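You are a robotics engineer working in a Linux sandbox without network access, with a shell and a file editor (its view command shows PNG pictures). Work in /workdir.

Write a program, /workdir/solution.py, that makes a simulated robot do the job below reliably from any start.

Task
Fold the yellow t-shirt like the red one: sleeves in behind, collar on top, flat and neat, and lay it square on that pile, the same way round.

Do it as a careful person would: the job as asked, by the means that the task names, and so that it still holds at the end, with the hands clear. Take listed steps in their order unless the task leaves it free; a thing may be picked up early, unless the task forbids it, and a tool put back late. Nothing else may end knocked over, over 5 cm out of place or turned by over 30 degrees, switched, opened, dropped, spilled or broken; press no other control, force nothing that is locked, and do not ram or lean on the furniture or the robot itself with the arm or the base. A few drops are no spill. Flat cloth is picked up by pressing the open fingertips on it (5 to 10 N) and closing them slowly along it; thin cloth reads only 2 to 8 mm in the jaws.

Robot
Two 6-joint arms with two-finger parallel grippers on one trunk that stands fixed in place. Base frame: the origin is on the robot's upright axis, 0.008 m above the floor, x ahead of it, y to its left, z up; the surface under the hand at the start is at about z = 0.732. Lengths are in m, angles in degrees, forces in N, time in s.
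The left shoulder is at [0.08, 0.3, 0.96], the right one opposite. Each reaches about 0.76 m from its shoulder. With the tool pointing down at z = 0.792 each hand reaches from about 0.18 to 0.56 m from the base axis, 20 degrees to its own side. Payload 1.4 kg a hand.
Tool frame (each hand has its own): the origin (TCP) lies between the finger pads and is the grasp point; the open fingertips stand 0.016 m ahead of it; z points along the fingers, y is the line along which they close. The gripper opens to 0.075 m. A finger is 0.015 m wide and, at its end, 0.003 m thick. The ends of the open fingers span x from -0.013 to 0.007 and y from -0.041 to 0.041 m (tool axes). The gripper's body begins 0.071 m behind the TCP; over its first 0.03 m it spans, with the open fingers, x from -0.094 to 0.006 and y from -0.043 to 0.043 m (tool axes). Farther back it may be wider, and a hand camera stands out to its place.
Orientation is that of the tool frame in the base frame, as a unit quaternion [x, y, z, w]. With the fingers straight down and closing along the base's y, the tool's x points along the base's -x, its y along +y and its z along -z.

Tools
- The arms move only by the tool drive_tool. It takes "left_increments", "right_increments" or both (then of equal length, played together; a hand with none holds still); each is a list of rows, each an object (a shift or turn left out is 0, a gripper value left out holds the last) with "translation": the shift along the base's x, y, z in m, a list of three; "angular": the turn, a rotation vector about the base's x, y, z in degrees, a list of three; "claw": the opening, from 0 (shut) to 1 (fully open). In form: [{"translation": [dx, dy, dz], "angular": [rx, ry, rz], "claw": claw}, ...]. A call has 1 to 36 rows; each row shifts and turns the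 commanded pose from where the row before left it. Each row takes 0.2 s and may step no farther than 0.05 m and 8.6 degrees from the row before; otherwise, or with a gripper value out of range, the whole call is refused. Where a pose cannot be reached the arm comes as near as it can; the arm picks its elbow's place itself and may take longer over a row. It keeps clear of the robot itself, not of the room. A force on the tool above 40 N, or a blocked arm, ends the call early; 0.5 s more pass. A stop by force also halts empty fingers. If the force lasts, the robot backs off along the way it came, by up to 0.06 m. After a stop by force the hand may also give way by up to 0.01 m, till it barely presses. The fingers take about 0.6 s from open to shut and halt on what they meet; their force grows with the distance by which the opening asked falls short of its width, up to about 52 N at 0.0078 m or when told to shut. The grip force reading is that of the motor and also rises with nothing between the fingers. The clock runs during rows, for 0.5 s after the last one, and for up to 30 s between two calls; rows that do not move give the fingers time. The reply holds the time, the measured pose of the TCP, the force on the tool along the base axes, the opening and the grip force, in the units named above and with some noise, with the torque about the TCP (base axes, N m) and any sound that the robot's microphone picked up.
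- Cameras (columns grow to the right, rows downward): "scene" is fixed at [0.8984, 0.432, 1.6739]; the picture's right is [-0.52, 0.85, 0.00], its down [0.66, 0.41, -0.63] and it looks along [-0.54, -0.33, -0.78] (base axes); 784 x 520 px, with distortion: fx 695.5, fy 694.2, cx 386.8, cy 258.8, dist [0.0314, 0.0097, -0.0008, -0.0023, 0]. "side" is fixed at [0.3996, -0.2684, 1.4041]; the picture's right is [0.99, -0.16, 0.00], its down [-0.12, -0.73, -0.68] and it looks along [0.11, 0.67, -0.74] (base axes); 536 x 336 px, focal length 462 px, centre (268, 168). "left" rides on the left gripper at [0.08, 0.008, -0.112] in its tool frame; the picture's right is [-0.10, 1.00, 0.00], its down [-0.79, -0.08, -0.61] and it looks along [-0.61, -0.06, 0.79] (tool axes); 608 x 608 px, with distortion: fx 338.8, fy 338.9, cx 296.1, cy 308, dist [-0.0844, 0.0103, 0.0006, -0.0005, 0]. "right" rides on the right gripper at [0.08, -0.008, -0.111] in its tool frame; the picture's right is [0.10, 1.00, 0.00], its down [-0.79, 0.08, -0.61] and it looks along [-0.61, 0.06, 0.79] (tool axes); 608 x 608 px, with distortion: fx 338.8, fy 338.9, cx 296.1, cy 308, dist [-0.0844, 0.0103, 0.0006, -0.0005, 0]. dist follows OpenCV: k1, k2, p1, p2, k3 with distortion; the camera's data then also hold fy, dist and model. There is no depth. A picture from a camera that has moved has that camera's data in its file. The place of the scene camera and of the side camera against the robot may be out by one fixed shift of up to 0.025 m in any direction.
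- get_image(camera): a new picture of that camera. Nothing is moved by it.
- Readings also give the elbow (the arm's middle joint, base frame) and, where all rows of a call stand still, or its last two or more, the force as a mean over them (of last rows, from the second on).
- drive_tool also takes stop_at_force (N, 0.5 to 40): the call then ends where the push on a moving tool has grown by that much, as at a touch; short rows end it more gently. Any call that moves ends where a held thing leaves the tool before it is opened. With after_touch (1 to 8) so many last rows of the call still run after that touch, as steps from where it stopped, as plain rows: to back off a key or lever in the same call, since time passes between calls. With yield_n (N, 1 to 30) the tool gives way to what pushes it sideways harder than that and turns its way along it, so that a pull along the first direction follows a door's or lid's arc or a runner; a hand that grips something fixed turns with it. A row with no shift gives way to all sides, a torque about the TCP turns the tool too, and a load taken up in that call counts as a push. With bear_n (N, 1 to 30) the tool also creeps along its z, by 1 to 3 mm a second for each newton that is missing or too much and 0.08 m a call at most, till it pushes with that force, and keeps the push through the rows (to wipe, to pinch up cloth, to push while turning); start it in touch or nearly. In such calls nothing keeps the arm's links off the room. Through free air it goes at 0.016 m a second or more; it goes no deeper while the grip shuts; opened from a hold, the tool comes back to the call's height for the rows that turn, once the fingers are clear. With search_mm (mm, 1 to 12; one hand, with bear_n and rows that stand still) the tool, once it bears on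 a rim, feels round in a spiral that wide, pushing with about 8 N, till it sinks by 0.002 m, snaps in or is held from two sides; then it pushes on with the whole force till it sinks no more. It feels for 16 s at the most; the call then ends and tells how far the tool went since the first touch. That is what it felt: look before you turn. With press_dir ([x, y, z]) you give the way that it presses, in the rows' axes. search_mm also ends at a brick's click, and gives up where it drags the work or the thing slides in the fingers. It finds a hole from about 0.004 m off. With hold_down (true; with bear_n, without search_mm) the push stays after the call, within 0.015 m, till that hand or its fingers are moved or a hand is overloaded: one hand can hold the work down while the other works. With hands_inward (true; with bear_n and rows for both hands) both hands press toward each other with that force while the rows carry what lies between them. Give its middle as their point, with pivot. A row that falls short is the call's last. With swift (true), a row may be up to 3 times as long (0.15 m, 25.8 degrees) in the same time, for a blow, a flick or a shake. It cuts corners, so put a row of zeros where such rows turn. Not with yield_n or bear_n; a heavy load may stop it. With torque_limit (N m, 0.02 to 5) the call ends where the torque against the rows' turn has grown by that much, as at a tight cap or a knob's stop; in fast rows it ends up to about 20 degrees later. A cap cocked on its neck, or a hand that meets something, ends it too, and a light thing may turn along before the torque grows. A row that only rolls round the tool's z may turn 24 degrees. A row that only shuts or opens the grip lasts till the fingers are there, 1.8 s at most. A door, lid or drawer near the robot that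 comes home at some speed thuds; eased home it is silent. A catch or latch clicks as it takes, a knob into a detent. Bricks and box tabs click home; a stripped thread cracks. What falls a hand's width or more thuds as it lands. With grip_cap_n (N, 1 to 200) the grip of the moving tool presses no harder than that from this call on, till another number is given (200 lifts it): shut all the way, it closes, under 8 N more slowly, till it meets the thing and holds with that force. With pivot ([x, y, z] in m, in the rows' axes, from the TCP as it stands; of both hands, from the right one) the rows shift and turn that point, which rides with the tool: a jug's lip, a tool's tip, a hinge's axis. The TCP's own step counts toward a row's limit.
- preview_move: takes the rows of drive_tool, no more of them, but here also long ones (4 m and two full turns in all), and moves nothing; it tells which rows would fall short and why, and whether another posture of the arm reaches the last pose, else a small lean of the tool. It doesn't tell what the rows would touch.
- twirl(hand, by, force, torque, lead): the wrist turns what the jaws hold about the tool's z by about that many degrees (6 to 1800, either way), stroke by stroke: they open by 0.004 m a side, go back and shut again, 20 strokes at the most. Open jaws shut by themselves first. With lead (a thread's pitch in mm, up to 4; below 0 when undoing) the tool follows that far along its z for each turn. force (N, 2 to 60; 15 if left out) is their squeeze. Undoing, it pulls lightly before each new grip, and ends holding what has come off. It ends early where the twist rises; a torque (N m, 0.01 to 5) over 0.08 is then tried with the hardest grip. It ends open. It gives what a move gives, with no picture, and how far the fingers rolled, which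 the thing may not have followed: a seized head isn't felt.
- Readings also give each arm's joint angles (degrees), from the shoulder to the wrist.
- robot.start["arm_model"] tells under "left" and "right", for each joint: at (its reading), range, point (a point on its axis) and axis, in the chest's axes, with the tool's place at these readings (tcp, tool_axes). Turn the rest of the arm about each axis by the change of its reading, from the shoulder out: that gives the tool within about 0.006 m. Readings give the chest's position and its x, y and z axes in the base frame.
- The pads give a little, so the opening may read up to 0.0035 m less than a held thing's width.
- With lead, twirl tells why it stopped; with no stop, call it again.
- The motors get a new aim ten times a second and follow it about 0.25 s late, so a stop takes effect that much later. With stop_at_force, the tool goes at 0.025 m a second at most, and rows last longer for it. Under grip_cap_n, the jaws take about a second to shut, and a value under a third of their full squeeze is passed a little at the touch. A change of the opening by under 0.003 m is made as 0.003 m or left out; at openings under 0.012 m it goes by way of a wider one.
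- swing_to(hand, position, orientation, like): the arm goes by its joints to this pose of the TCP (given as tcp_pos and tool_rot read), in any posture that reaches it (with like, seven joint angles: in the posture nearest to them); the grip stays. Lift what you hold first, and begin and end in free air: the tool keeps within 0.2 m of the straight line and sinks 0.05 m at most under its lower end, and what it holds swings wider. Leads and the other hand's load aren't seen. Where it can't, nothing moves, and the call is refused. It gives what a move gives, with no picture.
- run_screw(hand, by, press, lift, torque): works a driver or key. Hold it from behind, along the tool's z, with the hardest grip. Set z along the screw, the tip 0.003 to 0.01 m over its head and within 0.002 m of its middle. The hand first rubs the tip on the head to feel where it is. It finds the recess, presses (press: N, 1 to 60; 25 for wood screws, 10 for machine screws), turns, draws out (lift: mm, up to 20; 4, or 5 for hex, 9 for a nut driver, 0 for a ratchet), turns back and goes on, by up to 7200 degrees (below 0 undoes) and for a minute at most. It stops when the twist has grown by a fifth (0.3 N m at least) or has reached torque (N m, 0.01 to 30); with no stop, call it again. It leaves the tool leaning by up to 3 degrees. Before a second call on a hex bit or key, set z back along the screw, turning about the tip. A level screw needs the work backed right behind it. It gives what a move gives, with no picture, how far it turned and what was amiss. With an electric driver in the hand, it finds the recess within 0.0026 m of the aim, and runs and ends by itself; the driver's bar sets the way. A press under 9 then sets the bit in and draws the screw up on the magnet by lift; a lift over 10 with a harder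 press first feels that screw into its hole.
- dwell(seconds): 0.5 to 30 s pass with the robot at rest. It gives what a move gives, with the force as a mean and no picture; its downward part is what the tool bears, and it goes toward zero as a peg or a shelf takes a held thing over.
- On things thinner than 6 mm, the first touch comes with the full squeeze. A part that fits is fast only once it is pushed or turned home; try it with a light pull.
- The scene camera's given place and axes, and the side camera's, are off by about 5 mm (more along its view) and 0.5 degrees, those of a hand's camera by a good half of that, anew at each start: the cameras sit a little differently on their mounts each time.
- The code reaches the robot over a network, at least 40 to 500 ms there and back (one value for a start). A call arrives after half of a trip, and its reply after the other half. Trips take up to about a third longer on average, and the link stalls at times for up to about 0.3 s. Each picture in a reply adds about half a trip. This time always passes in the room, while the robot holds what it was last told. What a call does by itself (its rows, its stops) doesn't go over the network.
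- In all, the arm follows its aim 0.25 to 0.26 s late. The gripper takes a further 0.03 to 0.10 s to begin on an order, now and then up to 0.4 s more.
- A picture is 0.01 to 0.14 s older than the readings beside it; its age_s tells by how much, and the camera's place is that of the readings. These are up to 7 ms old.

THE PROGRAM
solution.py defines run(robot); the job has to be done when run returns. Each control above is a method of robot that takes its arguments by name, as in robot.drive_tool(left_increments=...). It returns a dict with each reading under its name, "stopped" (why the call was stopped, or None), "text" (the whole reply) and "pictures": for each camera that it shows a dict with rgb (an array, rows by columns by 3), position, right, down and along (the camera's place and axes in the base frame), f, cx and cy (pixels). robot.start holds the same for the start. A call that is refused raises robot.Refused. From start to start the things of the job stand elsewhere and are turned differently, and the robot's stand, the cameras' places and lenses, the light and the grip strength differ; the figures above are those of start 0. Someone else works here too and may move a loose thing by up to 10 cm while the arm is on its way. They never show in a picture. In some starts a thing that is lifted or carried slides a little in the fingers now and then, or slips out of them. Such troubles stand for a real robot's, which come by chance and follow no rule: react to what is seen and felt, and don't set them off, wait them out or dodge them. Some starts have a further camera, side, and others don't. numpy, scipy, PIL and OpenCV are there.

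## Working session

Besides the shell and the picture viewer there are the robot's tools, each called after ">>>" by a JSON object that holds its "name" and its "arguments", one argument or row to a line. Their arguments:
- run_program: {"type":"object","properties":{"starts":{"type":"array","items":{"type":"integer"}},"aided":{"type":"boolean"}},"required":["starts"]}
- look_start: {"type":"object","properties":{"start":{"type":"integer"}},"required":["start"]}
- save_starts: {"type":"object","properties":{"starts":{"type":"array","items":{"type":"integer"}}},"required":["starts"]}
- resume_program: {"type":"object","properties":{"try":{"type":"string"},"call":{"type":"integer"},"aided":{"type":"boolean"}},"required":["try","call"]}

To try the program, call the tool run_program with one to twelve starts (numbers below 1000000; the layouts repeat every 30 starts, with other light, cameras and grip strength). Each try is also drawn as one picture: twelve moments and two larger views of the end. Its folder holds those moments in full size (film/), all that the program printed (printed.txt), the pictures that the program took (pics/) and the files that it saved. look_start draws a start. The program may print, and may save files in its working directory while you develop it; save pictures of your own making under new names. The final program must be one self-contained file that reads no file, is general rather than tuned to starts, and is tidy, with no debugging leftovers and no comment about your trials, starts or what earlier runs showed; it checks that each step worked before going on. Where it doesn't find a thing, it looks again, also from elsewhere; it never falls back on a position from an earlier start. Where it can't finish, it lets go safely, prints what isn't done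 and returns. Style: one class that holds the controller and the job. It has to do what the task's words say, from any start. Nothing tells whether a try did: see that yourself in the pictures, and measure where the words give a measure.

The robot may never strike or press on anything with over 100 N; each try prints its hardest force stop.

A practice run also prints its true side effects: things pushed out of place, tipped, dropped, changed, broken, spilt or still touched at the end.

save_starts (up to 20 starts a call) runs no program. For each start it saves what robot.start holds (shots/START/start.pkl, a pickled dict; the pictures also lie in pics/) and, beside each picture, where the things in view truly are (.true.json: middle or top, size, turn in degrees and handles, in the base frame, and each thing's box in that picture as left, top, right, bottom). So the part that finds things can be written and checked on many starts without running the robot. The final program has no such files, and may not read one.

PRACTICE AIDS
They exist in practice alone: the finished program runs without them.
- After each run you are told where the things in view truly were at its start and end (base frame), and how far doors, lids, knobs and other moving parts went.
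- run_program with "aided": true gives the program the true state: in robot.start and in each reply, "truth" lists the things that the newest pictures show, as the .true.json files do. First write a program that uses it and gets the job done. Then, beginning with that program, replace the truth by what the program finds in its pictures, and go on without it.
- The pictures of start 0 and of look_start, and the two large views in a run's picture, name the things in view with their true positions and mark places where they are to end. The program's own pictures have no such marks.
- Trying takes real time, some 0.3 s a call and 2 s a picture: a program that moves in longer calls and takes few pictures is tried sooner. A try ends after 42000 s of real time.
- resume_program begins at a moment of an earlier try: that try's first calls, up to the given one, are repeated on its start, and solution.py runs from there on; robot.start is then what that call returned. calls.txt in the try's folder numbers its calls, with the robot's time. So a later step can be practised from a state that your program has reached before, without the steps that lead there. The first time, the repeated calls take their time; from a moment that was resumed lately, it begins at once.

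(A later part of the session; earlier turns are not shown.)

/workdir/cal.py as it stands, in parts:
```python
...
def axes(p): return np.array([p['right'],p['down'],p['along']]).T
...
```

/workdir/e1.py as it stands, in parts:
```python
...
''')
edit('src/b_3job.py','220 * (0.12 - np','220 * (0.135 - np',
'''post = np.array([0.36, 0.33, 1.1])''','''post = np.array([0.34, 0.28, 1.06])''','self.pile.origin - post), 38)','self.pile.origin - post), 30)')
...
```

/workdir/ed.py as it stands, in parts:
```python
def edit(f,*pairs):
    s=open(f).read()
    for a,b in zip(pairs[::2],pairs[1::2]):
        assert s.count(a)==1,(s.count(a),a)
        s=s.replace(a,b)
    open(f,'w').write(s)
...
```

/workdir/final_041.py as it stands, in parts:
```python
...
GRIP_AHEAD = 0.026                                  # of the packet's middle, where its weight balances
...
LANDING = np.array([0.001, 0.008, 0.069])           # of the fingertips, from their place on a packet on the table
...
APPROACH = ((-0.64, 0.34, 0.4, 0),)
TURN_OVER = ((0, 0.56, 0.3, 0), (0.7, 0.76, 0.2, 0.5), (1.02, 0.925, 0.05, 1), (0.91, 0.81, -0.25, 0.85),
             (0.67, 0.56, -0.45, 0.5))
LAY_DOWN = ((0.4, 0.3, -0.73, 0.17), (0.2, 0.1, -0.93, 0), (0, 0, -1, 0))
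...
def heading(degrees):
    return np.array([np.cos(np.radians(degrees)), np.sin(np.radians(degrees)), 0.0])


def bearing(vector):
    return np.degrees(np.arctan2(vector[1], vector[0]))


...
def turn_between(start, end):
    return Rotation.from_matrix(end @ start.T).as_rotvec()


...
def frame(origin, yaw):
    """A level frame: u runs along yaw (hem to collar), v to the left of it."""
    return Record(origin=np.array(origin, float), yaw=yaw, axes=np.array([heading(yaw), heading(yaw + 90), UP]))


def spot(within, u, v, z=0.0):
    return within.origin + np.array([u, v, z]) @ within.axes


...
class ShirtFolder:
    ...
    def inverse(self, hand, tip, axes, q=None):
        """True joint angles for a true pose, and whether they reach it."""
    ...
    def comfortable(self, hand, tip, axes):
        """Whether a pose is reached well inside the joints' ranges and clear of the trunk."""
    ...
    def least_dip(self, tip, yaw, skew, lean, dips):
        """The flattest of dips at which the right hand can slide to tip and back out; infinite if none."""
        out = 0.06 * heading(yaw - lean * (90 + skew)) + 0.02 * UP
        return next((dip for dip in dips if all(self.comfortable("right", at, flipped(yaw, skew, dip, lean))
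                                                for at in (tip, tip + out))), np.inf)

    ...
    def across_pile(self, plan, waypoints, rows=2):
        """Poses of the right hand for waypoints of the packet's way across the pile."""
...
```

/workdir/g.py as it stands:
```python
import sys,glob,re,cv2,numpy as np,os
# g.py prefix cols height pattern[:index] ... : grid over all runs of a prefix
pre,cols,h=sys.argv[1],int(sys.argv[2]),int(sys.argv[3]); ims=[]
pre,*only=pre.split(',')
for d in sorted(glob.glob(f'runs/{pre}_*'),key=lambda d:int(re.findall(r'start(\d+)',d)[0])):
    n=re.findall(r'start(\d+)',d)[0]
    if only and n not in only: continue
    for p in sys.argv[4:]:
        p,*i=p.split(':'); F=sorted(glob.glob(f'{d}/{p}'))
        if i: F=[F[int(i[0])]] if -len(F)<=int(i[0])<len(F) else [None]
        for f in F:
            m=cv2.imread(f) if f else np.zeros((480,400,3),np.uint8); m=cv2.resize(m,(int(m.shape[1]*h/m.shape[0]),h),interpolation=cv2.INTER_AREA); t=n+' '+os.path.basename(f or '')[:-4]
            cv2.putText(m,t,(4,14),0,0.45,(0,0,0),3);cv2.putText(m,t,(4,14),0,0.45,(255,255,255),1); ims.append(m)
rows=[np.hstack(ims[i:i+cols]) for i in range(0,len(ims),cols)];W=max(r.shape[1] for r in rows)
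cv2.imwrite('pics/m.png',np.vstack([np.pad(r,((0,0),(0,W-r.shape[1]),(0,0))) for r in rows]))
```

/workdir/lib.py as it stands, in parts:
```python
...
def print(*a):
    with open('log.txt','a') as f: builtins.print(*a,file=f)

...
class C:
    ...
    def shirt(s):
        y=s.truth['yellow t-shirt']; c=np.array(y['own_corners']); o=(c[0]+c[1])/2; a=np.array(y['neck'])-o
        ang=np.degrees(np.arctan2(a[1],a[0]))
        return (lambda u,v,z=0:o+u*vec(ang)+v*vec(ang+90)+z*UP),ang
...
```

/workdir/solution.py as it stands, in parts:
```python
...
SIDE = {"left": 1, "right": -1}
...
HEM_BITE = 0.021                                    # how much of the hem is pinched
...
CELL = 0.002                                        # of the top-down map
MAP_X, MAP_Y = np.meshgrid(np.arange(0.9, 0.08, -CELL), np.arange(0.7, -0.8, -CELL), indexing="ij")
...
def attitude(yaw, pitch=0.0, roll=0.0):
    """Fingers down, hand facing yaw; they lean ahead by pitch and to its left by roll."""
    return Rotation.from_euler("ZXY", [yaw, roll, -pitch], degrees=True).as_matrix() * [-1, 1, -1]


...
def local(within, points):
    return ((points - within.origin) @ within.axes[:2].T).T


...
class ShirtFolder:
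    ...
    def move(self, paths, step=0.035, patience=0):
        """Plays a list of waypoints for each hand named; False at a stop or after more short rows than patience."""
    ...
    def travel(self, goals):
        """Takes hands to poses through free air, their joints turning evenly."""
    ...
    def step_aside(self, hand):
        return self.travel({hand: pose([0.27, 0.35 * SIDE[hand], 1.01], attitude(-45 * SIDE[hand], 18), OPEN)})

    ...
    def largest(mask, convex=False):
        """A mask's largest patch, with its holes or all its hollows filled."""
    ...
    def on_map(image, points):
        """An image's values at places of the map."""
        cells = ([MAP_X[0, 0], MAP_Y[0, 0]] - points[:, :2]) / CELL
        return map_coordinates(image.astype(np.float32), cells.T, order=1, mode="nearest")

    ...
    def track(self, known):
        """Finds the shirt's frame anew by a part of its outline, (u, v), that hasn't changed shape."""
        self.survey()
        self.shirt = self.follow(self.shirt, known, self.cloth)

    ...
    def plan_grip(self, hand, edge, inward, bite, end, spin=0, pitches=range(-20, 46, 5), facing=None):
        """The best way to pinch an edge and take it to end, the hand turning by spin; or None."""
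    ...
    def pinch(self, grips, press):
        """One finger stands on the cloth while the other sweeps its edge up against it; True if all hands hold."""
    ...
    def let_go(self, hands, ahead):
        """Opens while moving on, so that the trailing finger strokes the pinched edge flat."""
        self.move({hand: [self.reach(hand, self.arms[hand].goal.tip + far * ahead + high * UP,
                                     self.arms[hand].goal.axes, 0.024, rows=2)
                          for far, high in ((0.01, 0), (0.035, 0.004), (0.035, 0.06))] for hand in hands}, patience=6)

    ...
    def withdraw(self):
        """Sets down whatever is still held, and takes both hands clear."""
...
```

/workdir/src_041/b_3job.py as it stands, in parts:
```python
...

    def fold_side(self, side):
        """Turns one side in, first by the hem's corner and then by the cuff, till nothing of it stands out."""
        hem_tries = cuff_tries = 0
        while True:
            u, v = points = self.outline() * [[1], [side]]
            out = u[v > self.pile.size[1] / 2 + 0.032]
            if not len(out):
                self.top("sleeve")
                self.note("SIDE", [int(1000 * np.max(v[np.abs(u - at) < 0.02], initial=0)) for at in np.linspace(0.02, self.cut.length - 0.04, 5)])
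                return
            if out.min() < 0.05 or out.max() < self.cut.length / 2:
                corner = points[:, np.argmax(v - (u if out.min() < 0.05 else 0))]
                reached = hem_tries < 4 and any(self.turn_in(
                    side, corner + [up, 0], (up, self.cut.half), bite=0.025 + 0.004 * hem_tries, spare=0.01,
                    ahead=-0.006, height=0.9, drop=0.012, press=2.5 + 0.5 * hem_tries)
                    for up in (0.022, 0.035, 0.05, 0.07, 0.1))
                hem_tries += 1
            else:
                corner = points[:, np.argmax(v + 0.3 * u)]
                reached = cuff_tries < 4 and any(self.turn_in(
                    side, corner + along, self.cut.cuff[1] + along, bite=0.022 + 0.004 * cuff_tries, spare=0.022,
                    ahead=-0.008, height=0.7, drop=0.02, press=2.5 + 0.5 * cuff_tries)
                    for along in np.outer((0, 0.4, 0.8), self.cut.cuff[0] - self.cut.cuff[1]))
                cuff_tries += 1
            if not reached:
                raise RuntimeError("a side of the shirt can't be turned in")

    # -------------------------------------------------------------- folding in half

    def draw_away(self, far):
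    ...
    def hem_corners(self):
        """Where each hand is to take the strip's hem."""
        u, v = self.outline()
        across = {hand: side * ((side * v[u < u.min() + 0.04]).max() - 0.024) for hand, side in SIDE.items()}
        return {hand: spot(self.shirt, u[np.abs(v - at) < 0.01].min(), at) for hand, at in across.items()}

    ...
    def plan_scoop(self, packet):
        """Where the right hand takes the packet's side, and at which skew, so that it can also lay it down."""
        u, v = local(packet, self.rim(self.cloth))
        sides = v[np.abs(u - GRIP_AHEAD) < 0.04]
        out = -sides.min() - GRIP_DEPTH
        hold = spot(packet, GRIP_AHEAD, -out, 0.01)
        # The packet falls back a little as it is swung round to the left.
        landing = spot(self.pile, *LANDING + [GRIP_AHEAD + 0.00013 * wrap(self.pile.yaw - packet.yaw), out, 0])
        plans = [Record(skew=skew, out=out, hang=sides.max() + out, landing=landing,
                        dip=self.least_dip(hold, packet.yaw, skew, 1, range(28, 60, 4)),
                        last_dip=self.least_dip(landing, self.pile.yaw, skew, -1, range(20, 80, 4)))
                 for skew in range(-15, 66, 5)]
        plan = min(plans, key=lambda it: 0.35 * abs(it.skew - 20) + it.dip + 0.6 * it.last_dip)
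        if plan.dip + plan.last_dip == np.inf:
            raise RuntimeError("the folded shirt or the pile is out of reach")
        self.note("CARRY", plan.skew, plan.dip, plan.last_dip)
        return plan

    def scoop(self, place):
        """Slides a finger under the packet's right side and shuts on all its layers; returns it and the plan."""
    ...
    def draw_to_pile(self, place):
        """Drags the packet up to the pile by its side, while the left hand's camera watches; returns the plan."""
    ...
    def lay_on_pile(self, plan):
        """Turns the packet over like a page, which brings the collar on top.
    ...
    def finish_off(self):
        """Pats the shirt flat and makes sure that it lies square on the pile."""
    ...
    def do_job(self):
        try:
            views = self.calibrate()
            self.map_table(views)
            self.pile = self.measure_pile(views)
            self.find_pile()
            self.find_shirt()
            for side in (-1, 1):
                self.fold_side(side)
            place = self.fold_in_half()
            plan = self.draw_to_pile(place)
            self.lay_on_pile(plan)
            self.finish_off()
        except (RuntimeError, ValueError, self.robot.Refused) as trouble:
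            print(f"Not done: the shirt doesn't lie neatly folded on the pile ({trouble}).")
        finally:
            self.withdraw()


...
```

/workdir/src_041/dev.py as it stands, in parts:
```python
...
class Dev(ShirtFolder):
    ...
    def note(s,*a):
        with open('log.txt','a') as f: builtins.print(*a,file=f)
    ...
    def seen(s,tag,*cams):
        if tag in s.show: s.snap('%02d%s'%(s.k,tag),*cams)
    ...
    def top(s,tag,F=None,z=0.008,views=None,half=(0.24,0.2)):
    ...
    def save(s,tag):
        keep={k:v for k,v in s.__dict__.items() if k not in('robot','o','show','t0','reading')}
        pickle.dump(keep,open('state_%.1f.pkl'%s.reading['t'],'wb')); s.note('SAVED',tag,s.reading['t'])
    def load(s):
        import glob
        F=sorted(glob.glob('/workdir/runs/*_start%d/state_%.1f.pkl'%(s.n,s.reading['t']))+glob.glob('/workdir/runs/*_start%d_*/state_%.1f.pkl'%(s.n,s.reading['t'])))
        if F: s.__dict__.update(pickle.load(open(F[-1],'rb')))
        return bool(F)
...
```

>>> {"name": "save_starts", "arguments": {
  "starts": [2000,2001,2002,2003,2004,2005,2006,2007,2008,2009,2010,2011,2012,2013,2014,2015,2016,2017,2018,2019]
}}

```text
shots/2000: start.pkl, pics/000_scene.true.json, pics/000_right.true.json, pics/000_left.true.json, pics/000_side.true.json
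shots/2001: start.pkl, pics/000_scene.true.json, pics/000_right.true.json, pics/000_left.true.json, pics/000_side.true.json
shots/2002: start.pkl, pics/000_scene.true.json, pics/000_right.true.json, pics/000_left.true.json, pics/000_side.true.json
shots/2003: start.pkl, pics/000_scene.true.json, pics/000_right.true.json, pics/000_left.true.json, pics/000_side.true.json
shots/2004: start.pkl, pics/000_scene.true.json, pics/000_right.true.json, pics/000_left.true.json, pics/000_side.true.json
shots/2005: start.pkl, pics/000_scene.true.json, pics/000_right.true.json, pics/000_left.true.json, pics/000_side.true.json
shots/2006: start.pkl, pics/000_scene.true.json, pics/000_right.true.json, pics/000_left.true.json, pics/000_side.true.json
shots/2007: start.pkl, pics/000_scene.true.json, pics/000_right.true.json, pics/000_left.true.json, pics/000_side.true.json
shots/2008: start.pkl, pics/000_scene.true.json, pics/000_right.true.json, pics/000_left.true.json, pics/000_side.true.json
shots/2009: start.pkl, pics/000_scene.true.json, pics/000_right.true.json, pics/000_left.true.json, pics/000_side.true.json
shots/2010: start.pkl, pics/000_scene.true.json, pics/000_right.true.json, pics/000_left.true.json, pics/000_side.true.json
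shots/2011: start.pkl, pics/000_scene.true.json, pics/000_right.true.json, pics/000_left.true.json, pics/000_side.true.json
shots/2012: start.pkl, pics/000_scene.true.json, pics/000_right.true.json, pics/000_left.true.json, pics/000_side.true.json
shots/2013: start.pkl, pics/000_scene.true.json, pics/000_right.true.json, pics/000_left.true.json, pics/000_side.true.json
shots/2014: start.pkl, pics/000_scene.true.json, pics/000_right.true.json, pics/000_left.true.json, pics/000_side.true.json
shots/2015: start.pkl, pics/000_scene.true.json, pics/000_right.true.json, pics/000_left.true.json, pics/000_side.true.json
shots/2016: start.pkl, pics/000_scene.true.json, pics/000_right.true.json, pics/000_left.true.json, pics/000_side.true.json
shots/2017: start.pkl, pics/000_scene.true.json, pics/000_right.true.json, pics/000_left.true.json, pics/000_side.true.json
shots/2018: start.pkl, pics/000_scene.true.json, pics/000_right.true.json, pics/000_left.true.json, pics/000_side.true.json
shots/2019: start.pkl, pics/000_scene.true.json, pics/000_right.true.json, pics/000_left.true.json, pics/000_side.true.json
```

>>> {"name": "save_starts", "arguments": {
  "starts": [2020,2021,2022,2023,2024,2025,2026,2027,2028,2029,2030,2031,2032,2033,2034,2035,2036,2037,2038,2039]
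}}

```text
shots/2020: start.pkl, pics/000_scene.true.json, pics/000_right.true.json, pics/000_left.true.json, pics/000_side.true.json
shots/2021: start.pkl, pics/000_scene.true.json, pics/000_right.true.json, pics/000_left.true.json, pics/000_side.true.json
shots/2022: start.pkl, pics/000_scene.true.json, pics/000_right.true.json, pics/000_left.true.json, pics/000_side.true.json
shots/2023: start.pkl, pics/000_scene.true.json, pics/000_right.true.json, pics/000_left.true.json, pics/000_side.true.json
shots/2024: start.pkl, pics/000_scene.true.json, pics/000_right.true.json, pics/000_left.true.json, pics/000_side.true.json
shots/2025: start.pkl, pics/000_scene.true.json, pics/000_right.true.json, pics/000_left.true.json, pics/000_side.true.json
shots/2026: start.pkl, pics/000_scene.true.json, pics/000_right.true.json, pics/000_left.true.json, pics/000_side.true.json
shots/2027: start.pkl, pics/000_scene.true.json, pics/000_right.true.json, pics/000_left.true.json, pics/000_side.true.json
shots/2028: start.pkl, pics/000_scene.true.json, pics/000_right.true.json, pics/000_left.true.json, pics/000_side.true.json
shots/2029: start.pkl, pics/000_scene.true.json, pics/000_right.true.json, pics/000_left.true.json, pics/000_side.true.json
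shots/2030: start.pkl, pics/000_scene.true.json, pics/000_right.true.json, pics/000_left.true.json, pics/000_side.true.json
shots/2031: start.pkl, pics/000_scene.true.json, pics/000_right.true.json, pics/000_left.true.json, pics/000_side.true.json
shots/2032: start.pkl, pics/000_scene.true.json, pics/000_right.true.json, pics/000_left.true.json, pics/000_side.true.json
shots/2033: start.pkl, pics/000_scene.true.json, pics/000_right.true.json, pics/000_left.true.json, pics/000_side.true.json
shots/2034: start.pkl, pics/000_scene.true.json, pics/000_right.true.json, pics/000_left.true.json, pics/000_side.true.json
shots/2035: start.pkl, pics/000_scene.true.json, pics/000_right.true.json, pics/000_left.true.json, pics/000_side.true.json
shots/2036: start.pkl, pics/000_scene.true.json, pics/000_right.true.json, pics/000_left.true.json, pics/000_side.true.json
shots/2037: start.pkl, pics/000_scene.true.json, pics/000_right.true.json, pics/000_left.true.json, pics/000_side.true.json
shots/2038: start.pkl, pics/000_scene.true.json, pics/000_right.true.json, pics/000_left.true.json, pics/000_side.true.json
shots/2039: start.pkl, pics/000_scene.true.json, pics/000_right.true.json, pics/000_left.true.json, pics/000_side.true.json
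```

>>> {"name": "save_starts", "arguments": {
  "starts": [2040,2041,2042,2043,2044,2045,2046,2047,2048,2049,2050,2051,2052,2053,2054,2055,2056,2057,2058,2059]
}}

```text
shots/2040: start.pkl, pics/000_scene.true.json, pics/000_right.true.json, pics/000_left.true.json, pics/000_side.true.json
shots/2041: start.pkl, pics/000_scene.true.json, pics/000_right.true.json, pics/000_left.true.json, pics/000_side.true.json
shots/2042: start.pkl, pics/000_scene.true.json, pics/000_right.true.json, pics/000_left.true.json, pics/000_side.true.json
shots/2043: start.pkl, pics/000_scene.true.json, pics/000_right.true.json, pics/000_left.true.json, pics/000_side.true.json
shots/2044: start.pkl, pics/000_scene.true.json, pics/000_right.true.json, pics/000_left.true.json, pics/000_side.true.json
shots/2045: start.pkl, pics/000_scene.true.json, pics/000_right.true.json, pics/000_left.true.json, pics/000_side.true.json
shots/2046: start.pkl, pics/000_scene.true.json, pics/000_right.true.json, pics/000_left.true.json, pics/000_side.true.json
shots/2047: start.pkl, pics/000_scene.true.json, pics/000_right.true.json, pics/000_left.true.json, pics/000_side.true.json
shots/2048: start.pkl, pics/000_scene.true.json, pics/000_right.true.json, pics/000_left.true.json, pics/000_side.true.json
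shots/2049: start.pkl, pics/000_scene.true.json, pics/000_right.true.json, pics/000_left.true.json, pics/000_side.true.json
shots/2050: start.pkl, pics/000_scene.true.json, pics/000_right.true.json, pics/000_left.true.json, pics/000_side.true.json
shots/2051: start.pkl, pics/000_scene.true.json, pics/000_right.true.json, pics/000_left.true.json, pics/000_side.true.json
shots/2052: start.pkl, pics/000_scene.true.json, pics/000_right.true.json, pics/000_left.true.json, pics/000_side.true.json
shots/2053: start.pkl, pics/000_scene.true.json, pics/000_right.true.json, pics/000_left.true.json, pics/000_side.true.json
shots/2054: start.pkl, pics/000_scene.true.json, pics/000_right.true.json, pics/000_left.true.json, pics/000_side.true.json
shots/2055: start.pkl, pics/000_scene.true.json, pics/000_right.true.json, pics/000_left.true.json, pics/000_side.true.json
shots/2056: start.pkl, pics/000_scene.true.json, pics/000_right.true.json, pics/000_left.true.json, pics/000_side.true.json
shots/2057: start.pkl, pics/000_scene.true.json, pics/000_right.true.json, pics/000_left.true.json, pics/000_side.true.json
shots/2058: start.pkl, pics/000_scene.true.json, pics/000_right.true.json, pics/000_left.true.json, pics/000_side.true.json
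shots/2059: start.pkl, pics/000_scene.true.json, pics/000_right.true.json, pics/000_left.true.json, pics/000_side.true.json
```

```bash
cd /workdir && cat > tab3.py <<'E'
import json,glob,os,numpy as np,collections
G=collections.defaultdict(lambda:collections.defaultdict(list))
for i in sorted(map(int,os.listdir('shots'))):
    T={}
    for f in glob.glob(f'shots/{i}/pics/*.true.json'):
        for t in json.load(open(f))['things']: T[t['name']]=t
    y=T['yellow t-shirt']; c=np.array(y['own_corners']); n=np.array(y['neck']); hem=(c[0]+c[1])/2
    ax=n-hem; r=T.get('folded red t-shirt',{})
    G[i%30][('hem %.2f %.2f ang %.0f'%(*hem[:2],np.degrees(np.arctan2(ax[1],ax[0]))),'red',*np.round(r.get('centre',[0,0])[:2],2).tolist(),round(r.get('yaw',0)+90))].append(i)
print(sum(len(v) for g in G.values() for v in g.values()),'starts')
for k,g in G.items():
    if len(g)>1:
        for a,b in g.items(): print(k,a,b)
E
python3 tab3.py
```

```text
92 starts
25 ('hem 0.46 0.11 ang -36', 'red', 0.28, -0.27, -44) [25, 2005]
25 ('hem 0.23 0.00 ang 9', 'red', 0.37, -0.39, 1) [55, 85, 2035]
```

```bash
cd /workdir && python3 g.py 041,25 4 400 'pics/130_left.png' 'pics/137_left.png' 'pics/138_right.png' 'pics/143_left.png' 'pics/156_left.png' 'pics/181_left.png' 'pics/188_left.png' 'pics/189_right.png'
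```

```text
(no output)
```

View /workdir/pics/m.png

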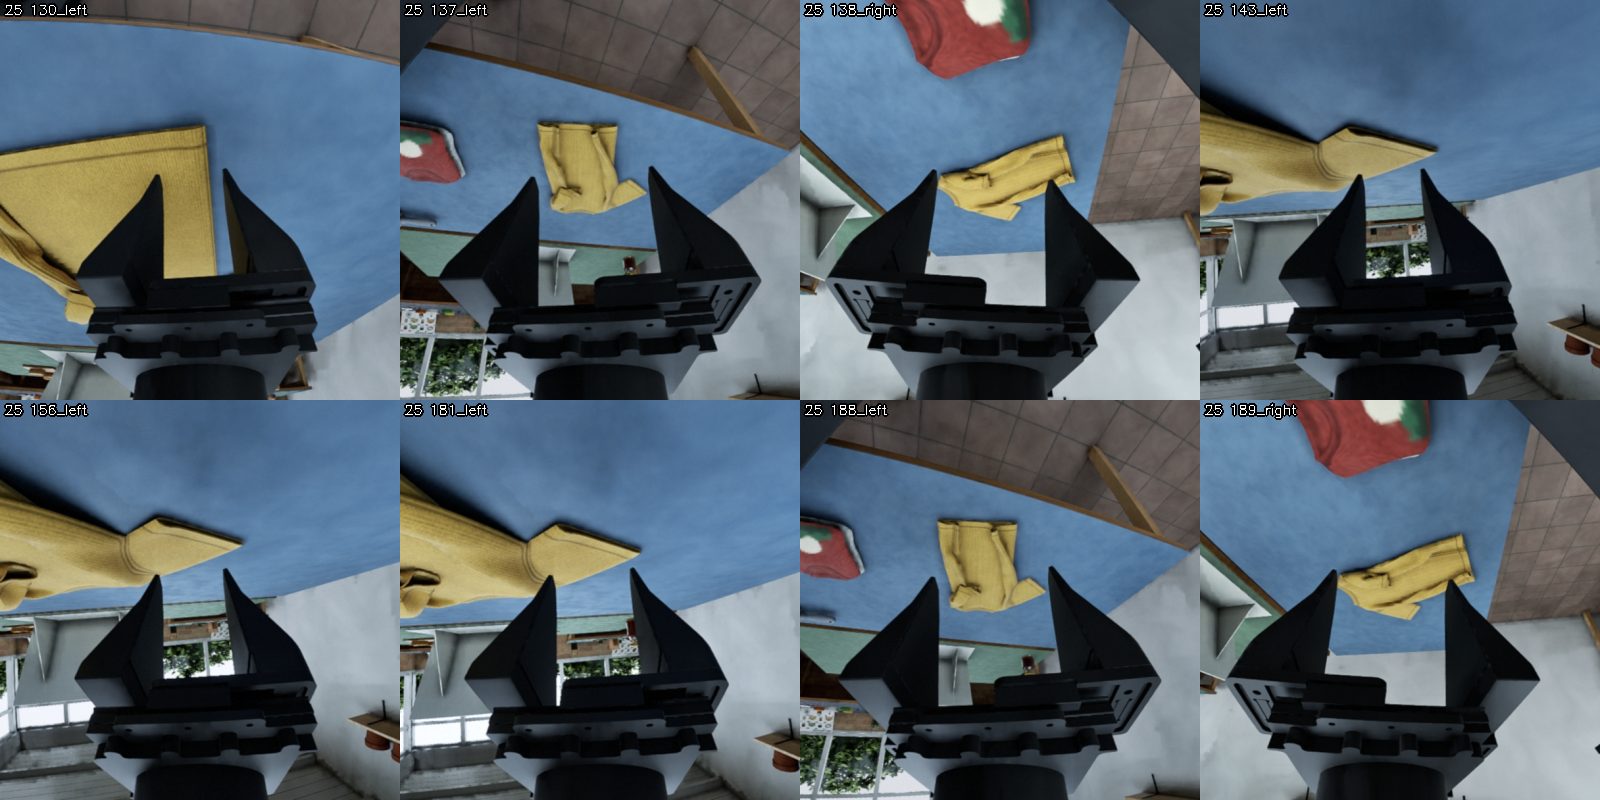

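>>> {"name": "save_starts", "arguments": {
  "starts": [115,145,175,205,235,265,295,325,355,385,415,445,475,505,535,565,595,625,655,685]
}}

```text
shots/115: start.pkl, pics/000_scene.true.json, pics/000_right.true.json, pics/000_left.true.json, pics/000_side.true.json
shots/145: start.pkl, pics/000_scene.true.json, pics/000_right.true.json, pics/000_left.true.json, pics/000_side.true.json
shots/175: start.pkl, pics/000_scene.true.json, pics/000_right.true.json, pics/000_left.true.json, pics/000_side.true.json
shots/205: start.pkl, pics/000_scene.true.json, pics/000_right.true.json, pics/000_left.true.json, pics/000_side.true.json
shots/235: start.pkl, pics/000_scene.true.json, pics/000_right.true.json, pics/000_left.true.json, pics/000_side.true.json
shots/265: start.pkl, pics/000_scene.true.json, pics/000_right.true.json, pics/000_left.true.json, pics/000_side.true.json
shots/295: start.pkl, pics/000_scene.true.json, pics/000_right.true.json, pics/000_left.true.json, pics/000_side.true.json
shots/325: start.pkl, pics/000_scene.true.json, pics/000_right.true.json, pics/000_left.true.json, pics/000_side.true.json
shots/355: start.pkl, pics/000_scene.true.json, pics/000_right.true.json, pics/000_left.true.json, pics/000_side.true.json
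shots/385: start.pkl, pics/000_scene.true.json, pics/000_right.true.json, pics/000_left.true.json, pics/000_side.true.json
shots/415: start.pkl, pics/000_scene.true.json, pics/000_right.true.json, pics/000_left.true.json, pics/000_side.true.json
shots/445: start.pkl, pics/000_scene.true.json, pics/000_right.true.json, pics/000_left.true.json, pics/000_side.true.json
shots/475: start.pkl, pics/000_scene.true.json, pics/000_right.true.json, pics/000_left.true.json, pics/000_side.true.json
shots/505: start.pkl, pics/000_scene.true.json, pics/000_right.true.json, pics/000_left.true.json, pics/000_side.true.json
shots/535: start.pkl, pics/000_scene.true.json, pics/000_right.true.json, pics/000_left.true.json, pics/000_side.true.json
shots/565: start.pkl, pics/000_scene.true.json, pics/000_right.true.json, pics/000_left.true.json, pics/000_side.true.json
shots/595: start.pkl, pics/000_scene.true.json, pics/000_right.true.json, pics/000_left.true.json, pics/000_side.true.json
shots/625: start.pkl, pics/000_scene.true.json, pics/000_right.true.json, pics/000_left.true.json, pics/000_side.true.json
shots/655: start.pkl, pics/000_scene.true.json, pics/000_right.true.json, pics/000_left.true.json, pics/000_side.true.json
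shots/685: start.pkl, pics/000_scene.true.json, pics/000_right.true.json, pics/000_left.true.json, pics/000_side.true.json
```

```bash
cd /workdir && python3 tab3.py
```

```text
112 starts
25 ('hem 0.46 0.11 ang -36', 'red', 0.28, -0.27, -44) [25, 205, 355, 505, 565, 595, 625, 655, 2005]
25 ('hem 0.23 0.00 ang 9', 'red', 0.37, -0.39, 1) [55, 85, 115, 145, 175, 235, 265, 295, 325, 385, 415, 445, 475, 535, 685, 2035]
```

```bash
cd /workdir && cat > t21.py <<'E'
import pickle,numpy as np
from final_041 import *
np.set_printoptions(suppress=True,precision=3,linewidth=200)
class R: start=pickle.load(open('shots/25/start.pkl','rb'))
c=ShirtFolder(R); c.table=0.735
print(c.arms['right'].point[0],np.degrees(c.arms['right'].range).round().tolist())
for name,P in (('25',frame([0.282,-0.273,c.table],-44)),('13',frame([0.492,-0.323,c.table],-26)),('24',frame([0.347,-0.402,c.table],-31)),('12',frame([0.271,-0.335,c.table],-5))):
    landing=spot(P,*LANDING+[GRIP_AHEAD,0.042,0])
    print(name,[(s,c.least_dip(landing,P.yaw,s,-1,range(20,90,4))) for s in range(-45,66,10)])
for o,y in (((0.48,-0.02),0),((0.45,-0.05),0),((0.48,0.0),-20),((0.5,0.05),-36)):
    K=frame([*o,c.table],y); hold=spot(K,GRIP_AHEAD,-0.042,0.01)
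    print(o,y,[(s,c.least_dip(hold,y,s,1,range(28,60,4))) for s in range(-45,66,10)])
E
python3 t21.py; grep -h CARRY runs/040_*/log.txt runs/038_*/log.txt | tr '\n' ';'
```

```text
[ 0.06  -0.3    0.919] [[-148.0, 173.0], [-88.0, 118.0], [2.0, 175.0], [-88.0, 88.0], [2.0, 178.0], [-118.0, 118.0]]
25 [(-45, 64), (-35, 64), (-25, 64), (-15, 64), (-5, 64), (5, 60), (15, 56), (25, 52), (35, 48), (45, 40), (55, 32), (65, 24)]
13 [(-45, inf), (-35, inf), (-25, inf), (-15, inf), (-5, inf), (5, inf), (15, inf), (25, inf), (35, 72), (45, 28), (55, 20), (65, 20)]
24 [(-45, 72), (-35, 72), (-25, 72), (-15, 68), (-5, 60), (5, 52), (15, 44), (25, 32), (35, 20), (45, 20), (55, 20), (65, 20)]
12 [(-45, 56), (-35, 56), (-25, 52), (-15, 44), (-5, 40), (5, 32), (15, 24), (25, 32), (35, 36), (45, 40), (55, 56), (65, 76)]
(0.48, -0.02) 0 [(-45, inf), (-35, inf), (-25, inf), (-15, inf), (-5, 28), (5, 28), (15, 28), (25, 28), (35, 28), (45, 28), (55, 28), (65, 28)]
(0.45, -0.05) 0 [(-45, inf), (-35, inf), (-25, inf), (-15, 36), (-5, 28), (5, 28), (15, 28), (25, 28), (35, 28), (45, 28), (55, 28), (65, 32)]
(0.48, 0.0) -20 [(-45, inf), (-35, 44), (-25, 28), (-15, 28), (-5, 28), (5, 28), (15, 28), (25, 28), (35, 28), (45, 28), (55, 28), (65, 28)]
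(0.5, 0.05) -36 [(-45, 28), (-35, 28), (-25, 28), (-15, 28), (-5, 28), (5, 28), (15, 28), (25, 28), (35, 28), (45, 28), (55, inf), (65, inf)]
CARRY 55 28 20;CARRY 20 28 20;CARRY 40 28 20;CARRY 25 28 20;CARRY 20 28 20;CARRY 5 28 20;CARRY 15 28 28;CARRY 30 28 20;CARRY 25 28 20;CARRY 25 28 20;CARRY 25 28 20;CARRY 25 28 20;CARRY 20 28 20;CARRY 55 28 20;CARRY 20 28 20;CARRY 40 28 20;CARRY 20 28 20;CARRY 20 28 20;CARRY 50 28 20;CARRY 30 28 20;CARRY 20 28 20;CARRY 20 28 20;CARRY 40 28 20;CARRY 20 28 20;
```

```bash
cd /workdir && cat > t22.py <<'E'
import pickle,numpy as np
from final_041 import *
np.set_printoptions(suppress=True,precision=3,linewidth=200)
class R: start=pickle.load(open('shots/25/start.pkl','rb'))
c=ShirtFolder(R); c.table=0.735
real=c.reach
def reach(hand,tip,axes,*a,**k):
    g=real(hand,tip,axes,*a,**k); L.append(int(np.degrees(np.linalg.norm(turn_between(axes,g.axes)))) if c.comfortable(hand,tip,g.axes) else 99); Q.append(np.degrees(c.inverse(hand,tip,g.axes)[0]).round().astype(int).tolist()); return g
c.reach=reach
for name,P,S in (('25',frame([0.282,-0.273,c.table],-44),range(-5,66,10)),('24',frame([0.347,-0.402,c.table],-31),[35]),('12',frame([0.271,-0.335,c.table],-5),[15]),('18',frame([0.268,-0.369,c.table],3),[5,15])):
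    P.size=np.array([.187,.174]); c.pile=P
    landing=spot(P,*LANDING+[GRIP_AHEAD,0.042,0])
    for s in S:
        L=[];Q=[]
        plan=Record(skew=s,out=0.042,hang=0.132,landing=landing,dip=28,last_dip=c.least_dip(landing,P.yaw,s,-1,range(20,90,4)))
        c.across_pile(plan,APPROACH+TURN_OVER+LAY_DOWN)
        print(name,s,plan.last_dip,L,Q[3],Q[-1])
E
python3 t22.py
```

```text
25 -5 64 [0, 0, 0, 0, 0, 0, 0, 0, 0] [-22, -6, 120, 71, 90, -12] [10, 38, 97, 67, 103, 62]
25 5 60 [0, 0, 0, 3, 0, 0, 0, 0, 0] [-24, -12, 124, 67, 88, -10] [14, 41, 95, 70, 108, 57]
25 15 56 [0, 0, 4, 12, 8, 0, 0, 0, 0] [-25, -13, 125, 66, 87, -6] [17, 42, 94, 70, 113, 52]
25 25 52 [0, 0, 12, 24, 20, 0, 0, 0, 0] [-24, -11, 123, 67, 88, -1] [21, 43, 94, 70, 118, 47]
25 35 48 [0, 0, 20, 32, 28, 4, 0, 0, 0] [-21, -13, 124, 66, 91, 5] [25, 43, 97, 67, 124, 42]
25 45 40 [0, 0, 28, 99, 32, 8, 0, 0, 0] [-15, -62, 154, 44, 98, 12] [30, 45, 98, 67, 132, 41]
25 55 32 [0, 0, 32, 99, 99, 15, 0, 0, 0] [0, -73, 160, 43, 114, 23] [35, 47, 101, 65, 141, 41]
25 65 24 [0, 0, 99, 99, 99, 23, 7, 0, 0] [23, -79, 165, 44, 139, 37] [40, 49, 106, 61, 150, 40]
24 35 20 [0, 0, 0, 0, 0, 0, 0, 0, 0] [-47, -6, 123, 35, 68, -28] [15, 55, 94, 59, 157, 31]
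12 15 24 [0, 0, 0, 0, 0, 0, 0, 0, 0] [-35, 0, 113, 62, 76, -55] [36, 48, 110, 67, 145, 50]
18 5 24 [0, 0, 0, 0, 0, 0, 0, 0, 0] [-33, 11, 100, 69, 84, -66] [31, 45, 116, 60, 147, 47]
18 15 36 [0, 0, 0, 0, 0, 0, 0, 0, 0] [-38, 6, 106, 65, 75, -67] [31, 28, 132, 37, 142, 21]
```

```bash
cd /workdir && python3 - <<'E'
from ed import *
edit('src/b_3job.py',
'''                 for skew in range(-15, 66, 5)]
        plan = min(plans, key=lambda it: 0.35 * abs(it.skew - 20) + it.dip + 0.6 * it.last_dip)
        if plan.dip + plan.last_dip == np.inf:
            raise RuntimeError("the folded shirt or the pile is out of reach")
        self.note("CARRY", plan.skew, plan.dip, plan.last_dip)
        return plan
''','''                 for skew in range(-15, 66, 5)]
        plans.sort(key=lambda it: 0.35 * abs(it.skew - 20) + it.dip + 0.6 * it.last_dip)
        for allowed, plan in product((APEX_LEAN, 90), plans):
            if plan.dip + plan.last_dip < np.inf and max(it.leant for it in self.across_pile(plan, TURN_OVER)) < allowed:
                self.note("CARRY", plan.skew, plan.dip, plan.last_dip)
                return plan
        raise RuntimeError("the folded shirt or the pile is out of reach")
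''')
E
cp src_041/b_3job.py src/b_3job.py
cat > t23.py <<'E'
import pickle,json,glob,numpy as np
from final_041 import *
class R: start=pickle.load(open('shots/25/start.pkl','rb'))
c=ShirtFolder(R); c.table=0.735
real=c.reach
def reach(hand,tip,axes,*a,**k):
    g=real(hand,tip,axes,*a,**k); L.append(int(round(np.degrees(turn_between(axes,g.axes)@heading(bearing(tip-c.arms[hand].point[0])-90)))) if c.comfortable(hand,tip,g.axes) else 99); return g
c.reach=reach
for i in list(range(30))+[55]:
    T={}
    for f in glob.glob(f'shots/{i}/pics/*.true.json'):
        for t in json.load(open(f))['things']: T[t['name']]=t
    r=T['folded red t-shirt']; P=frame([*r['centre'][:2],c.table],r['yaw']+90)
    P.size=np.array([.187,.174]); c.pile=P
    landing=spot(P,*LANDING+[GRIP_AHEAD,0.042,0])
    plan=min((Record(skew=s,out=0.042,hang=0.132,landing=landing,dip=28,last_dip=c.least_dip(landing,P.yaw,s,-1,range(20,80,4))) for s in range(-15,66,5)),key=lambda it: 0.35 * abs(it.skew - 20) + it.dip + 0.6 * it.last_dip)
    L=[]; c.across_pile(plan,APPROACH+TURN_OVER+LAY_DOWN)
    print(i,plan.skew,plan.last_dip,L if any(L) else '',end='; ')
E
python3 t23.py
```

```text
0 20 20 [0, 0, 8, 12, 0, 0, 0, 0, 0]; 1 20 20 ; 2 55 20 ; 3 20 20 ; 4 35 20 ; 5 20 20 ; 6 20 20 ; 7 20 20 [0, 0, 12, 16, 0, 0, 0, 0, 0]; 8 20 20 [0, 0, 12, 16, 0, 0, 0, 0, 0]; 9 20 20 ; 10 20 20 [0, 0, 20, 24, 0, 0, 0, 0, 0]; 11 5 20 [0, 0, 8, 8, 0, 0, 0, 0, 0]; 12 15 24 ; 13 50 20 ; 14 20 20 ; 15 30 20 ; 16 20 20 [0, 0, 16, 20, 0, 0, 0, 0, 0]; 17 20 20 ; 18 5 24 ; 19 20 20 [0, 0, 0, 4, 0, 0, 0, 0, 0]; 20 35 20 ; 21 20 20 [0, 0, 0, 4, 0, 0, 0, 0, 0]; 22 35 20 ; 23 20 20 ; 24 35 20 ; 25 65 24 [0, 0, 99, 99, 99, -24, -8, 0, 0]; 26 20 36 ; 27 20 20 [0, 0, 8, 12, 0, 0, 0, 0, 0]; 28 45 20 ; 29 40 20 ; 55 20 20 ; 
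```

```bash
cd /workdir && python3 - <<'E'
from ed import *
edit('src/b_3job.py',
'''        plans = [Record(skew=skew, out=out,''',
'''        # While the packet hangs over the pile's right edge, a skew brings the wrist toward the shoulder.
        shoulder = local(self.pile, self.arms["right"].point[0]) - [GRIP_AHEAD, -self.pile.size[1] / 2]
        skews = [skew for skew in range(-15, 66, 5)
                 if skew <= 0 or np.linalg.norm(shoulder + [0.18 * np.sin(np.radians(skew)), 0]) > 0.125]
        plans = [Record(skew=skew, out=out,''',
'''                 for skew in range(-15, 66, 5)]
        plan = min(''','''                 for skew in skews]
        plan = min(''',
'''    def fold_side(self, side):
''','''    def fold_side(self, side, sleeve=True):
''',
'''                hem_tries += 1
            else:
''','''                hem_tries += 1
            elif not sleeve:
                return
            else:
''',
'''    # -------------------------------------------------------------- folding in half
''','''    def stretch(self, shirt):
        """How far from their shoulders the hands have to go to turn the sleeves in, with the shirt in a frame."""
        u, v = self.cut.cuff[1]
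        return max(np.linalg.norm(local(shirt, self.arms[hand].point[0]) - [u, side * out])
                   for hand, side in SIDE.items() for out in (0, v))

    def nearer_place(self):
        """The frame that is easiest to reach of those on the free table to which the hem can draw the shirt."""
        clear_of_edge, clear_of_pile = (cv2.distanceTransform(area, cv2.DIST_L2, 5) * CELL for area in (
            self.largest(self.bare_table, convex=True), 1 - self.pile.mask))
        free = (clear_of_edge > 0.03) & (clear_of_pile > 0.06)
        outline, lever = self.outline(), 0.7 * self.cut.length
        pivot = spot(self.shirt, lever, 0)
        places = [frame(pivot - (lever + pull) * heading(yaw), yaw)
                  for pull in np.arange(0, 0.2, 0.01) for yaw in self.shirt.yaw + np.arange(-60, 61, 3)]
        places.sort(key=lambda it: max(self.stretch(it), 0.62) + 0.1 * np.linalg.norm(it.origin - self.shirt.origin))
        return next((it for it in places if self.on_map(free, it.origin + outline.T @ it.axes[:2]).all()), self.shirt)

    def fold_sides(self):
        if self.stretch(self.shirt) > 0.72:
            for side in (-1, 1):
                self.fold_side(side, sleeve=False)
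            self.draw_near()
        for side in (-1, 1):
            self.fold_side(side)

    # -------------------------------------------------------------- folding in half
''',
'''            for side in (-1, 1):
                self.fold_side(side)
            place =''','''            self.fold_sides()
            place =''')
E
cat > exp.py <<'E'
SHOW=("laid","hem","drawn","held")
BASE={'HOW':'A'}
V={505:{'HOW':'B'},565:{'HOW':'B'},595:{'HOW':'C'},625:{'HOW':'C'}}
def draw_near(self):
    self.save('near'); self.top('before')
    goal=self.nearer_place(); a=self.shirt; spin=goal.yaw-a.yaw
    self.note('NEAR',HOW,goal.origin[:2].round(3),round(goal.yaw),round(self.stretch(goal),3))
    lever=0.7*self.cut.length; pivot=spot(a,lever,0); far=np.linalg.norm(pivot-goal.origin)
    way=[frame(pivot-(lever+t*(far-lever))*heading(a.yaw+t*spin),a.yaw+t*spin) for t in np.linspace(0,1,7)]
    known=self.outline(); hand='right'
    if HOW=='A':
        for k in range(3):
            corner=self.hem_corners()[hand]; uv=local(a,corner)+[HEM_BITE,0]
            grip=self.plan_grip(hand,corner,a.yaw,HEM_BITE,spot(goal,*uv,0.015),spin,facing=60)
            self.note('plan',grip and (grip.first,grip.last))
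            if self.pinch([grip],2.5): break
            self.track(known)
        self.move({hand:[self.reach(hand,spot(f,*uv,0.018),attitude(*grip.first+t*(grip.last-grip.first)),0,rows=3) for f,t in zip(way,np.linspace(0,1,7))]},patience=4)
        self.seen('drawn','scene')
        self.let_go([hand],-0.4*goal.axes[0])
    else:
        uv,yaw=((0.03,0),a.yaw) if HOW=='B' else ((0.05,-0.06),a.yaw+90)
        at=lambda f,z,*k,**kw:self.reach(hand,spot(f,*uv,z),attitude(yaw+f.yaw-a.yaw),0.06,*k,**kw)
        self.step_aside('left'); self.travel({hand:at(a,0.08)})
        self.move({hand:[at(a,0.02,rows=3),at(a,0.006,4,rows=3)]+[at(f,0.006,4,rows=3) for f in way[1:]]+[at(goal,0.08,rows=4)]},patience=4)
        self.seen('drawn','scene')
    self.shirt=goal
    self.track(known); self.top('after'); self.note('GOT',self.shirt.origin[:2].round(3),round(self.shirt.yaw),round(self.stretch(self.shirt),3))
Dev.draw_near=draw_near
def resumed(c):
    c.lay_on_pile(c.draw_to_pile(c.place)); c.finish_off(); c.withdraw()
E
sh mk.sh; cat > t24.py <<'E'
import pickle,numpy as np,time
from solution import *
class R: start=pickle.load(open('shots/25/start.pkl','rb'))
c=ShirtFolder(R); c.table=0.735
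c.bare_table=((MAP_X-MAP_Y)>0.2775).astype(np.uint8)
c.pile=frame([0.282,-0.273,c.table],-44); P=np.stack([MAP_X,MAP_Y,0*MAP_X],-1).reshape(-1,3)
u,v=local(c.pile,P); c.pile.mask=((abs(u)<.1)&(abs(v)<.09)).reshape(MAP_X.shape).astype(np.uint8)
c.shirt=frame([0.46,0.106,c.table],-36); u,v=local(c.shirt,P)
c.cloth=((u>0)&(u<.385)&((abs(v)<.09)|((u>.24)&(u<.33)&(abs(v)<.21)))).reshape(MAP_X.shape).astype(np.uint8)
c.cut=Record(length=.385,cuff=np.array([[.235,.195],[.305,.23]]))
t=time.time(); g=c.nearer_place(); print(g.origin,g.yaw,c.stretch(g),c.stretch(c.shirt),time.time()-t)
a=c.shirt; corner=c.hem_corners()['right']; uv=local(a,corner)+[HEM_BITE,0]
print(c.plan_grip('right',corner,a.yaw,HEM_BITE,spot(g,*uv,0.015),g.yaw-a.yaw,facing=60))
E
python3 t24.py
```

```text
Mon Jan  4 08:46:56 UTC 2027
[ 0.35853008 -0.05240813  0.735     ] 0 0.6987985033920144 0.8039397272615099 0.057524681091308594
namespace(hand='right', inner=array([0.43837451, 0.04031577, 0.735     ]), inward=array([ 0.80901699, -0.58778525,  0.        ]), width=0.037000000000000005, cost=5.0, first=array([54.,  5.,  0.]), last=array([90,  5,  0]))
```

>>> {"name": "run_program", "arguments": {
  "starts": [205,355,505,565,595,625],
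  "aided": true
}}

```text
start 205: the program ran to its end; ended at 180 s after 109 calls; force stops 0; side effects: none; picture: runs/048_start205/film.png
truly, at the start (base frame, m): yellow t-shirt middle [0.625, -0.015, 0.733], its own corners (two of the hem, then the upper outer ends) [[0.371, -0.016, 0.733], [0.548, 0.227, 0.733], [0.842, 0.111, 0.734], [0.571, -0.261, 0.734]], the middle of its top edge [0.77, -0.121, 0.732], 100% lying open; folded red t-shirt middle [0.282, -0.273, 0.761], turned -134.0 degrees; folded white t-shirt middle [0.291, -0.273, 0.741], turned -137.0 degrees
truly, at the end (base frame, m): yellow t-shirt middle [0.507, 0.0, 0.736], its own corners (two of the hem, then the upper outer ends) [[0.328, 0.037, 0.746], [0.351, 0.159, 0.744], [0.662, 0.158, 0.732], [0.579, -0.007, 0.751]], the middle of its top edge [0.668, -0.085, 0.732], 74% lying open; folded red t-shirt middle [0.282, -0.273, 0.761], turned -134.0 degrees; folded white t-shirt middle [0.291, -0.273, 0.741], turned -137.0 degrees; lint roller middle [0.403, -0.639, 0.756], turned -138.0 degrees
Not done: the shirt doesn't lie neatly folded on the pile (a side of the shirt can't be turned in).

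start 355: the program ran to its end; ended at 250 s after 151 calls; force stops 0; side effects: none; picture: runs/048_start355/film.png
truly, at the start (base frame, m): yellow t-shirt middle [0.625, -0.015, 0.736], its own corners (two of the hem, then the upper outer ends) [[0.371, -0.016, 0.736], [0.548, 0.227, 0.737], [0.842, 0.111, 0.737], [0.571, -0.261, 0.737]], the middle of its top edge [0.77, -0.121, 0.736], 100% lying open; folded red t-shirt middle [0.282, -0.273, 0.765], turned -134.0 degrees; folded white t-shirt middle [0.291, -0.273, 0.744], turned -137.0 degrees
truly, at the end (base frame, m): yellow t-shirt middle [0.276, -0.274, 0.789], its own corners (two of the hem, then the upper outer ends) [[0.364, -0.307, 0.78], [0.308, -0.321, 0.777], [0.316, -0.264, 0.785], [0.275, -0.318, 0.787]], the middle of its top edge [0.361, -0.335, 0.775], 27% lying open; folded red t-shirt middle [0.282, -0.272, 0.765], turned -134.0 degrees; folded white t-shirt middle [0.291, -0.273, 0.744], turned -137.0 degrees; lint roller middle [0.403, -0.639, 0.76], turned -138.0 degrees

start 505: the program ran to its end; ended at 236 s after 147 calls; force stops 0; side effects: none; picture: runs/048_start505/film.png
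truly, at the start (base frame, m): yellow t-shirt middle [0.625, -0.015, 0.733], its own corners (two of the hem, then the upper outer ends) [[0.371, -0.016, 0.733], [0.548, 0.227, 0.734], [0.842, 0.111, 0.734], [0.571, -0.261, 0.734]], the middle of its top edge [0.77, -0.121, 0.733], 100% lying open; folded red t-shirt middle [0.282, -0.273, 0.762], turned -134.0 degrees; folded white t-shirt middle [0.291, -0.273, 0.741], turned -137.0 degrees
truly, at the end (base frame, m): yellow t-shirt middle [0.276, -0.269, 0.785], its own corners (two of the hem, then the upper outer ends) [[0.373, -0.284, 0.782], [0.305, -0.314, 0.773], [0.31, -0.252, 0.777], [0.271, -0.309, 0.792]], the middle of its top edge [0.362, -0.33, 0.773], 29% lying open; folded red t-shirt middle [0.282, -0.272, 0.762], turned -134.0 degrees; folded white t-shirt middle [0.291, -0.273, 0.741], turned -137.0 degrees; lint roller middle [0.403, -0.639, 0.757], turned -138.0 degrees
Not done: the shirt doesn't lie neatly folded on the pile (the shirt doesn't lie square on the pile).

start 565: the program ran to its end; ended at 243 s after 147 calls; force stops 0; side effects: none; picture: runs/048_start565/film.png
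truly, at the start (base frame, m): yellow t-shirt middle [0.625, -0.015, 0.738], its own corners (two of the hem, then the upper outer ends) [[0.371, -0.016, 0.738], [0.548, 0.227, 0.738], [0.842, 0.111, 0.739], [0.571, -0.261, 0.739]], the middle of its top edge [0.77, -0.121, 0.738], 100% lying open; folded red t-shirt middle [0.282, -0.273, 0.766], turned -134.0 degrees; folded white t-shirt middle [0.291, -0.273, 0.746], turned -137.0 degrees
truly, at the end (base frame, m): yellow t-shirt middle [0.275, -0.273, 0.79], its own corners (two of the hem, then the upper outer ends) [[0.364, -0.299, 0.778], [0.305, -0.35, 0.78], [0.286, -0.295, 0.79], [0.263, -0.317, 0.797]], the middle of its top edge [0.347, -0.339, 0.778], 27% lying open; folded red t-shirt middle [0.282, -0.272, 0.766], turned -134.0 degrees; folded white t-shirt middle [0.291, -0.273, 0.746], turned -137.0 degrees; lint roller middle [0.403, -0.639, 0.762], turned -138.0 degrees

start 595: the program ran to its end; ended at 241 s after 147 calls; force stops 0; side effects: none; picture: runs/048_start595/film.png
truly, at the start (base frame, m): yellow t-shirt middle [0.625, -0.015, 0.737], its own corners (two of the hem, then the upper outer ends) [[0.371, -0.016, 0.736], [0.548, 0.227, 0.737], [0.842, 0.111, 0.738], [0.571, -0.261, 0.738]], the middle of its top edge [0.77, -0.121, 0.736], 100% lying open; folded red t-shirt middle [0.282, -0.273, 0.765], turned -134.0 degrees; folded white t-shirt middle [0.291, -0.273, 0.744], turned -137.0 degrees
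truly, at the end (base frame, m): yellow t-shirt middle [0.283, -0.262, 0.787], its own corners (two of the hem, then the upper outer ends) [[0.387, -0.281, 0.782], [0.301, -0.342, 0.777], [0.311, -0.248, 0.78], [0.27, -0.313, 0.793]], the middle of its top edge [0.369, -0.318, 0.777], 28% lying open; folded red t-shirt middle [0.282, -0.273, 0.765], turned -134.0 degrees; folded white t-shirt middle [0.291, -0.273, 0.744], turned -137.0 degrees; lint roller middle [0.403, -0.639, 0.76], turned -138.0 degrees

start 625: the program ran to its end; ended at 264 s after 158 calls; force stops 0; side effects: none; picture: runs/048_start625/film.png
truly, at the start (base frame, m): yellow t-shirt middle [0.625, -0.015, 0.737], its own corners (two of the hem, then the upper outer ends) [[0.371, -0.016, 0.736], [0.548, 0.227, 0.737], [0.842, 0.111, 0.737], [0.571, -0.261, 0.737]], the middle of its top edge [0.77, -0.121, 0.736], 100% lying open; folded red t-shirt middle [0.282, -0.273, 0.765], turned -134.0 degrees; folded white t-shirt middle [0.291, -0.273, 0.744], turned -137.0 degrees
truly, at the end (base frame, m): yellow t-shirt middle [0.279, -0.265, 0.788], its own corners (two of the hem, then the upper outer ends) [[0.37, -0.301, 0.783], [0.299, -0.331, 0.776], [0.32, -0.246, 0.784], [0.269, -0.32, 0.793]], the middle of its top edge [0.363, -0.325, 0.778], 28% lying open; folded red t-shirt middle [0.282, -0.272, 0.765], turned -134.0 degrees; folded white t-shirt middle [0.291, -0.273, 0.744], turned -137.0 degrees; lint roller middle [0.403, -0.639, 0.76], turned -138.0 degrees
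```

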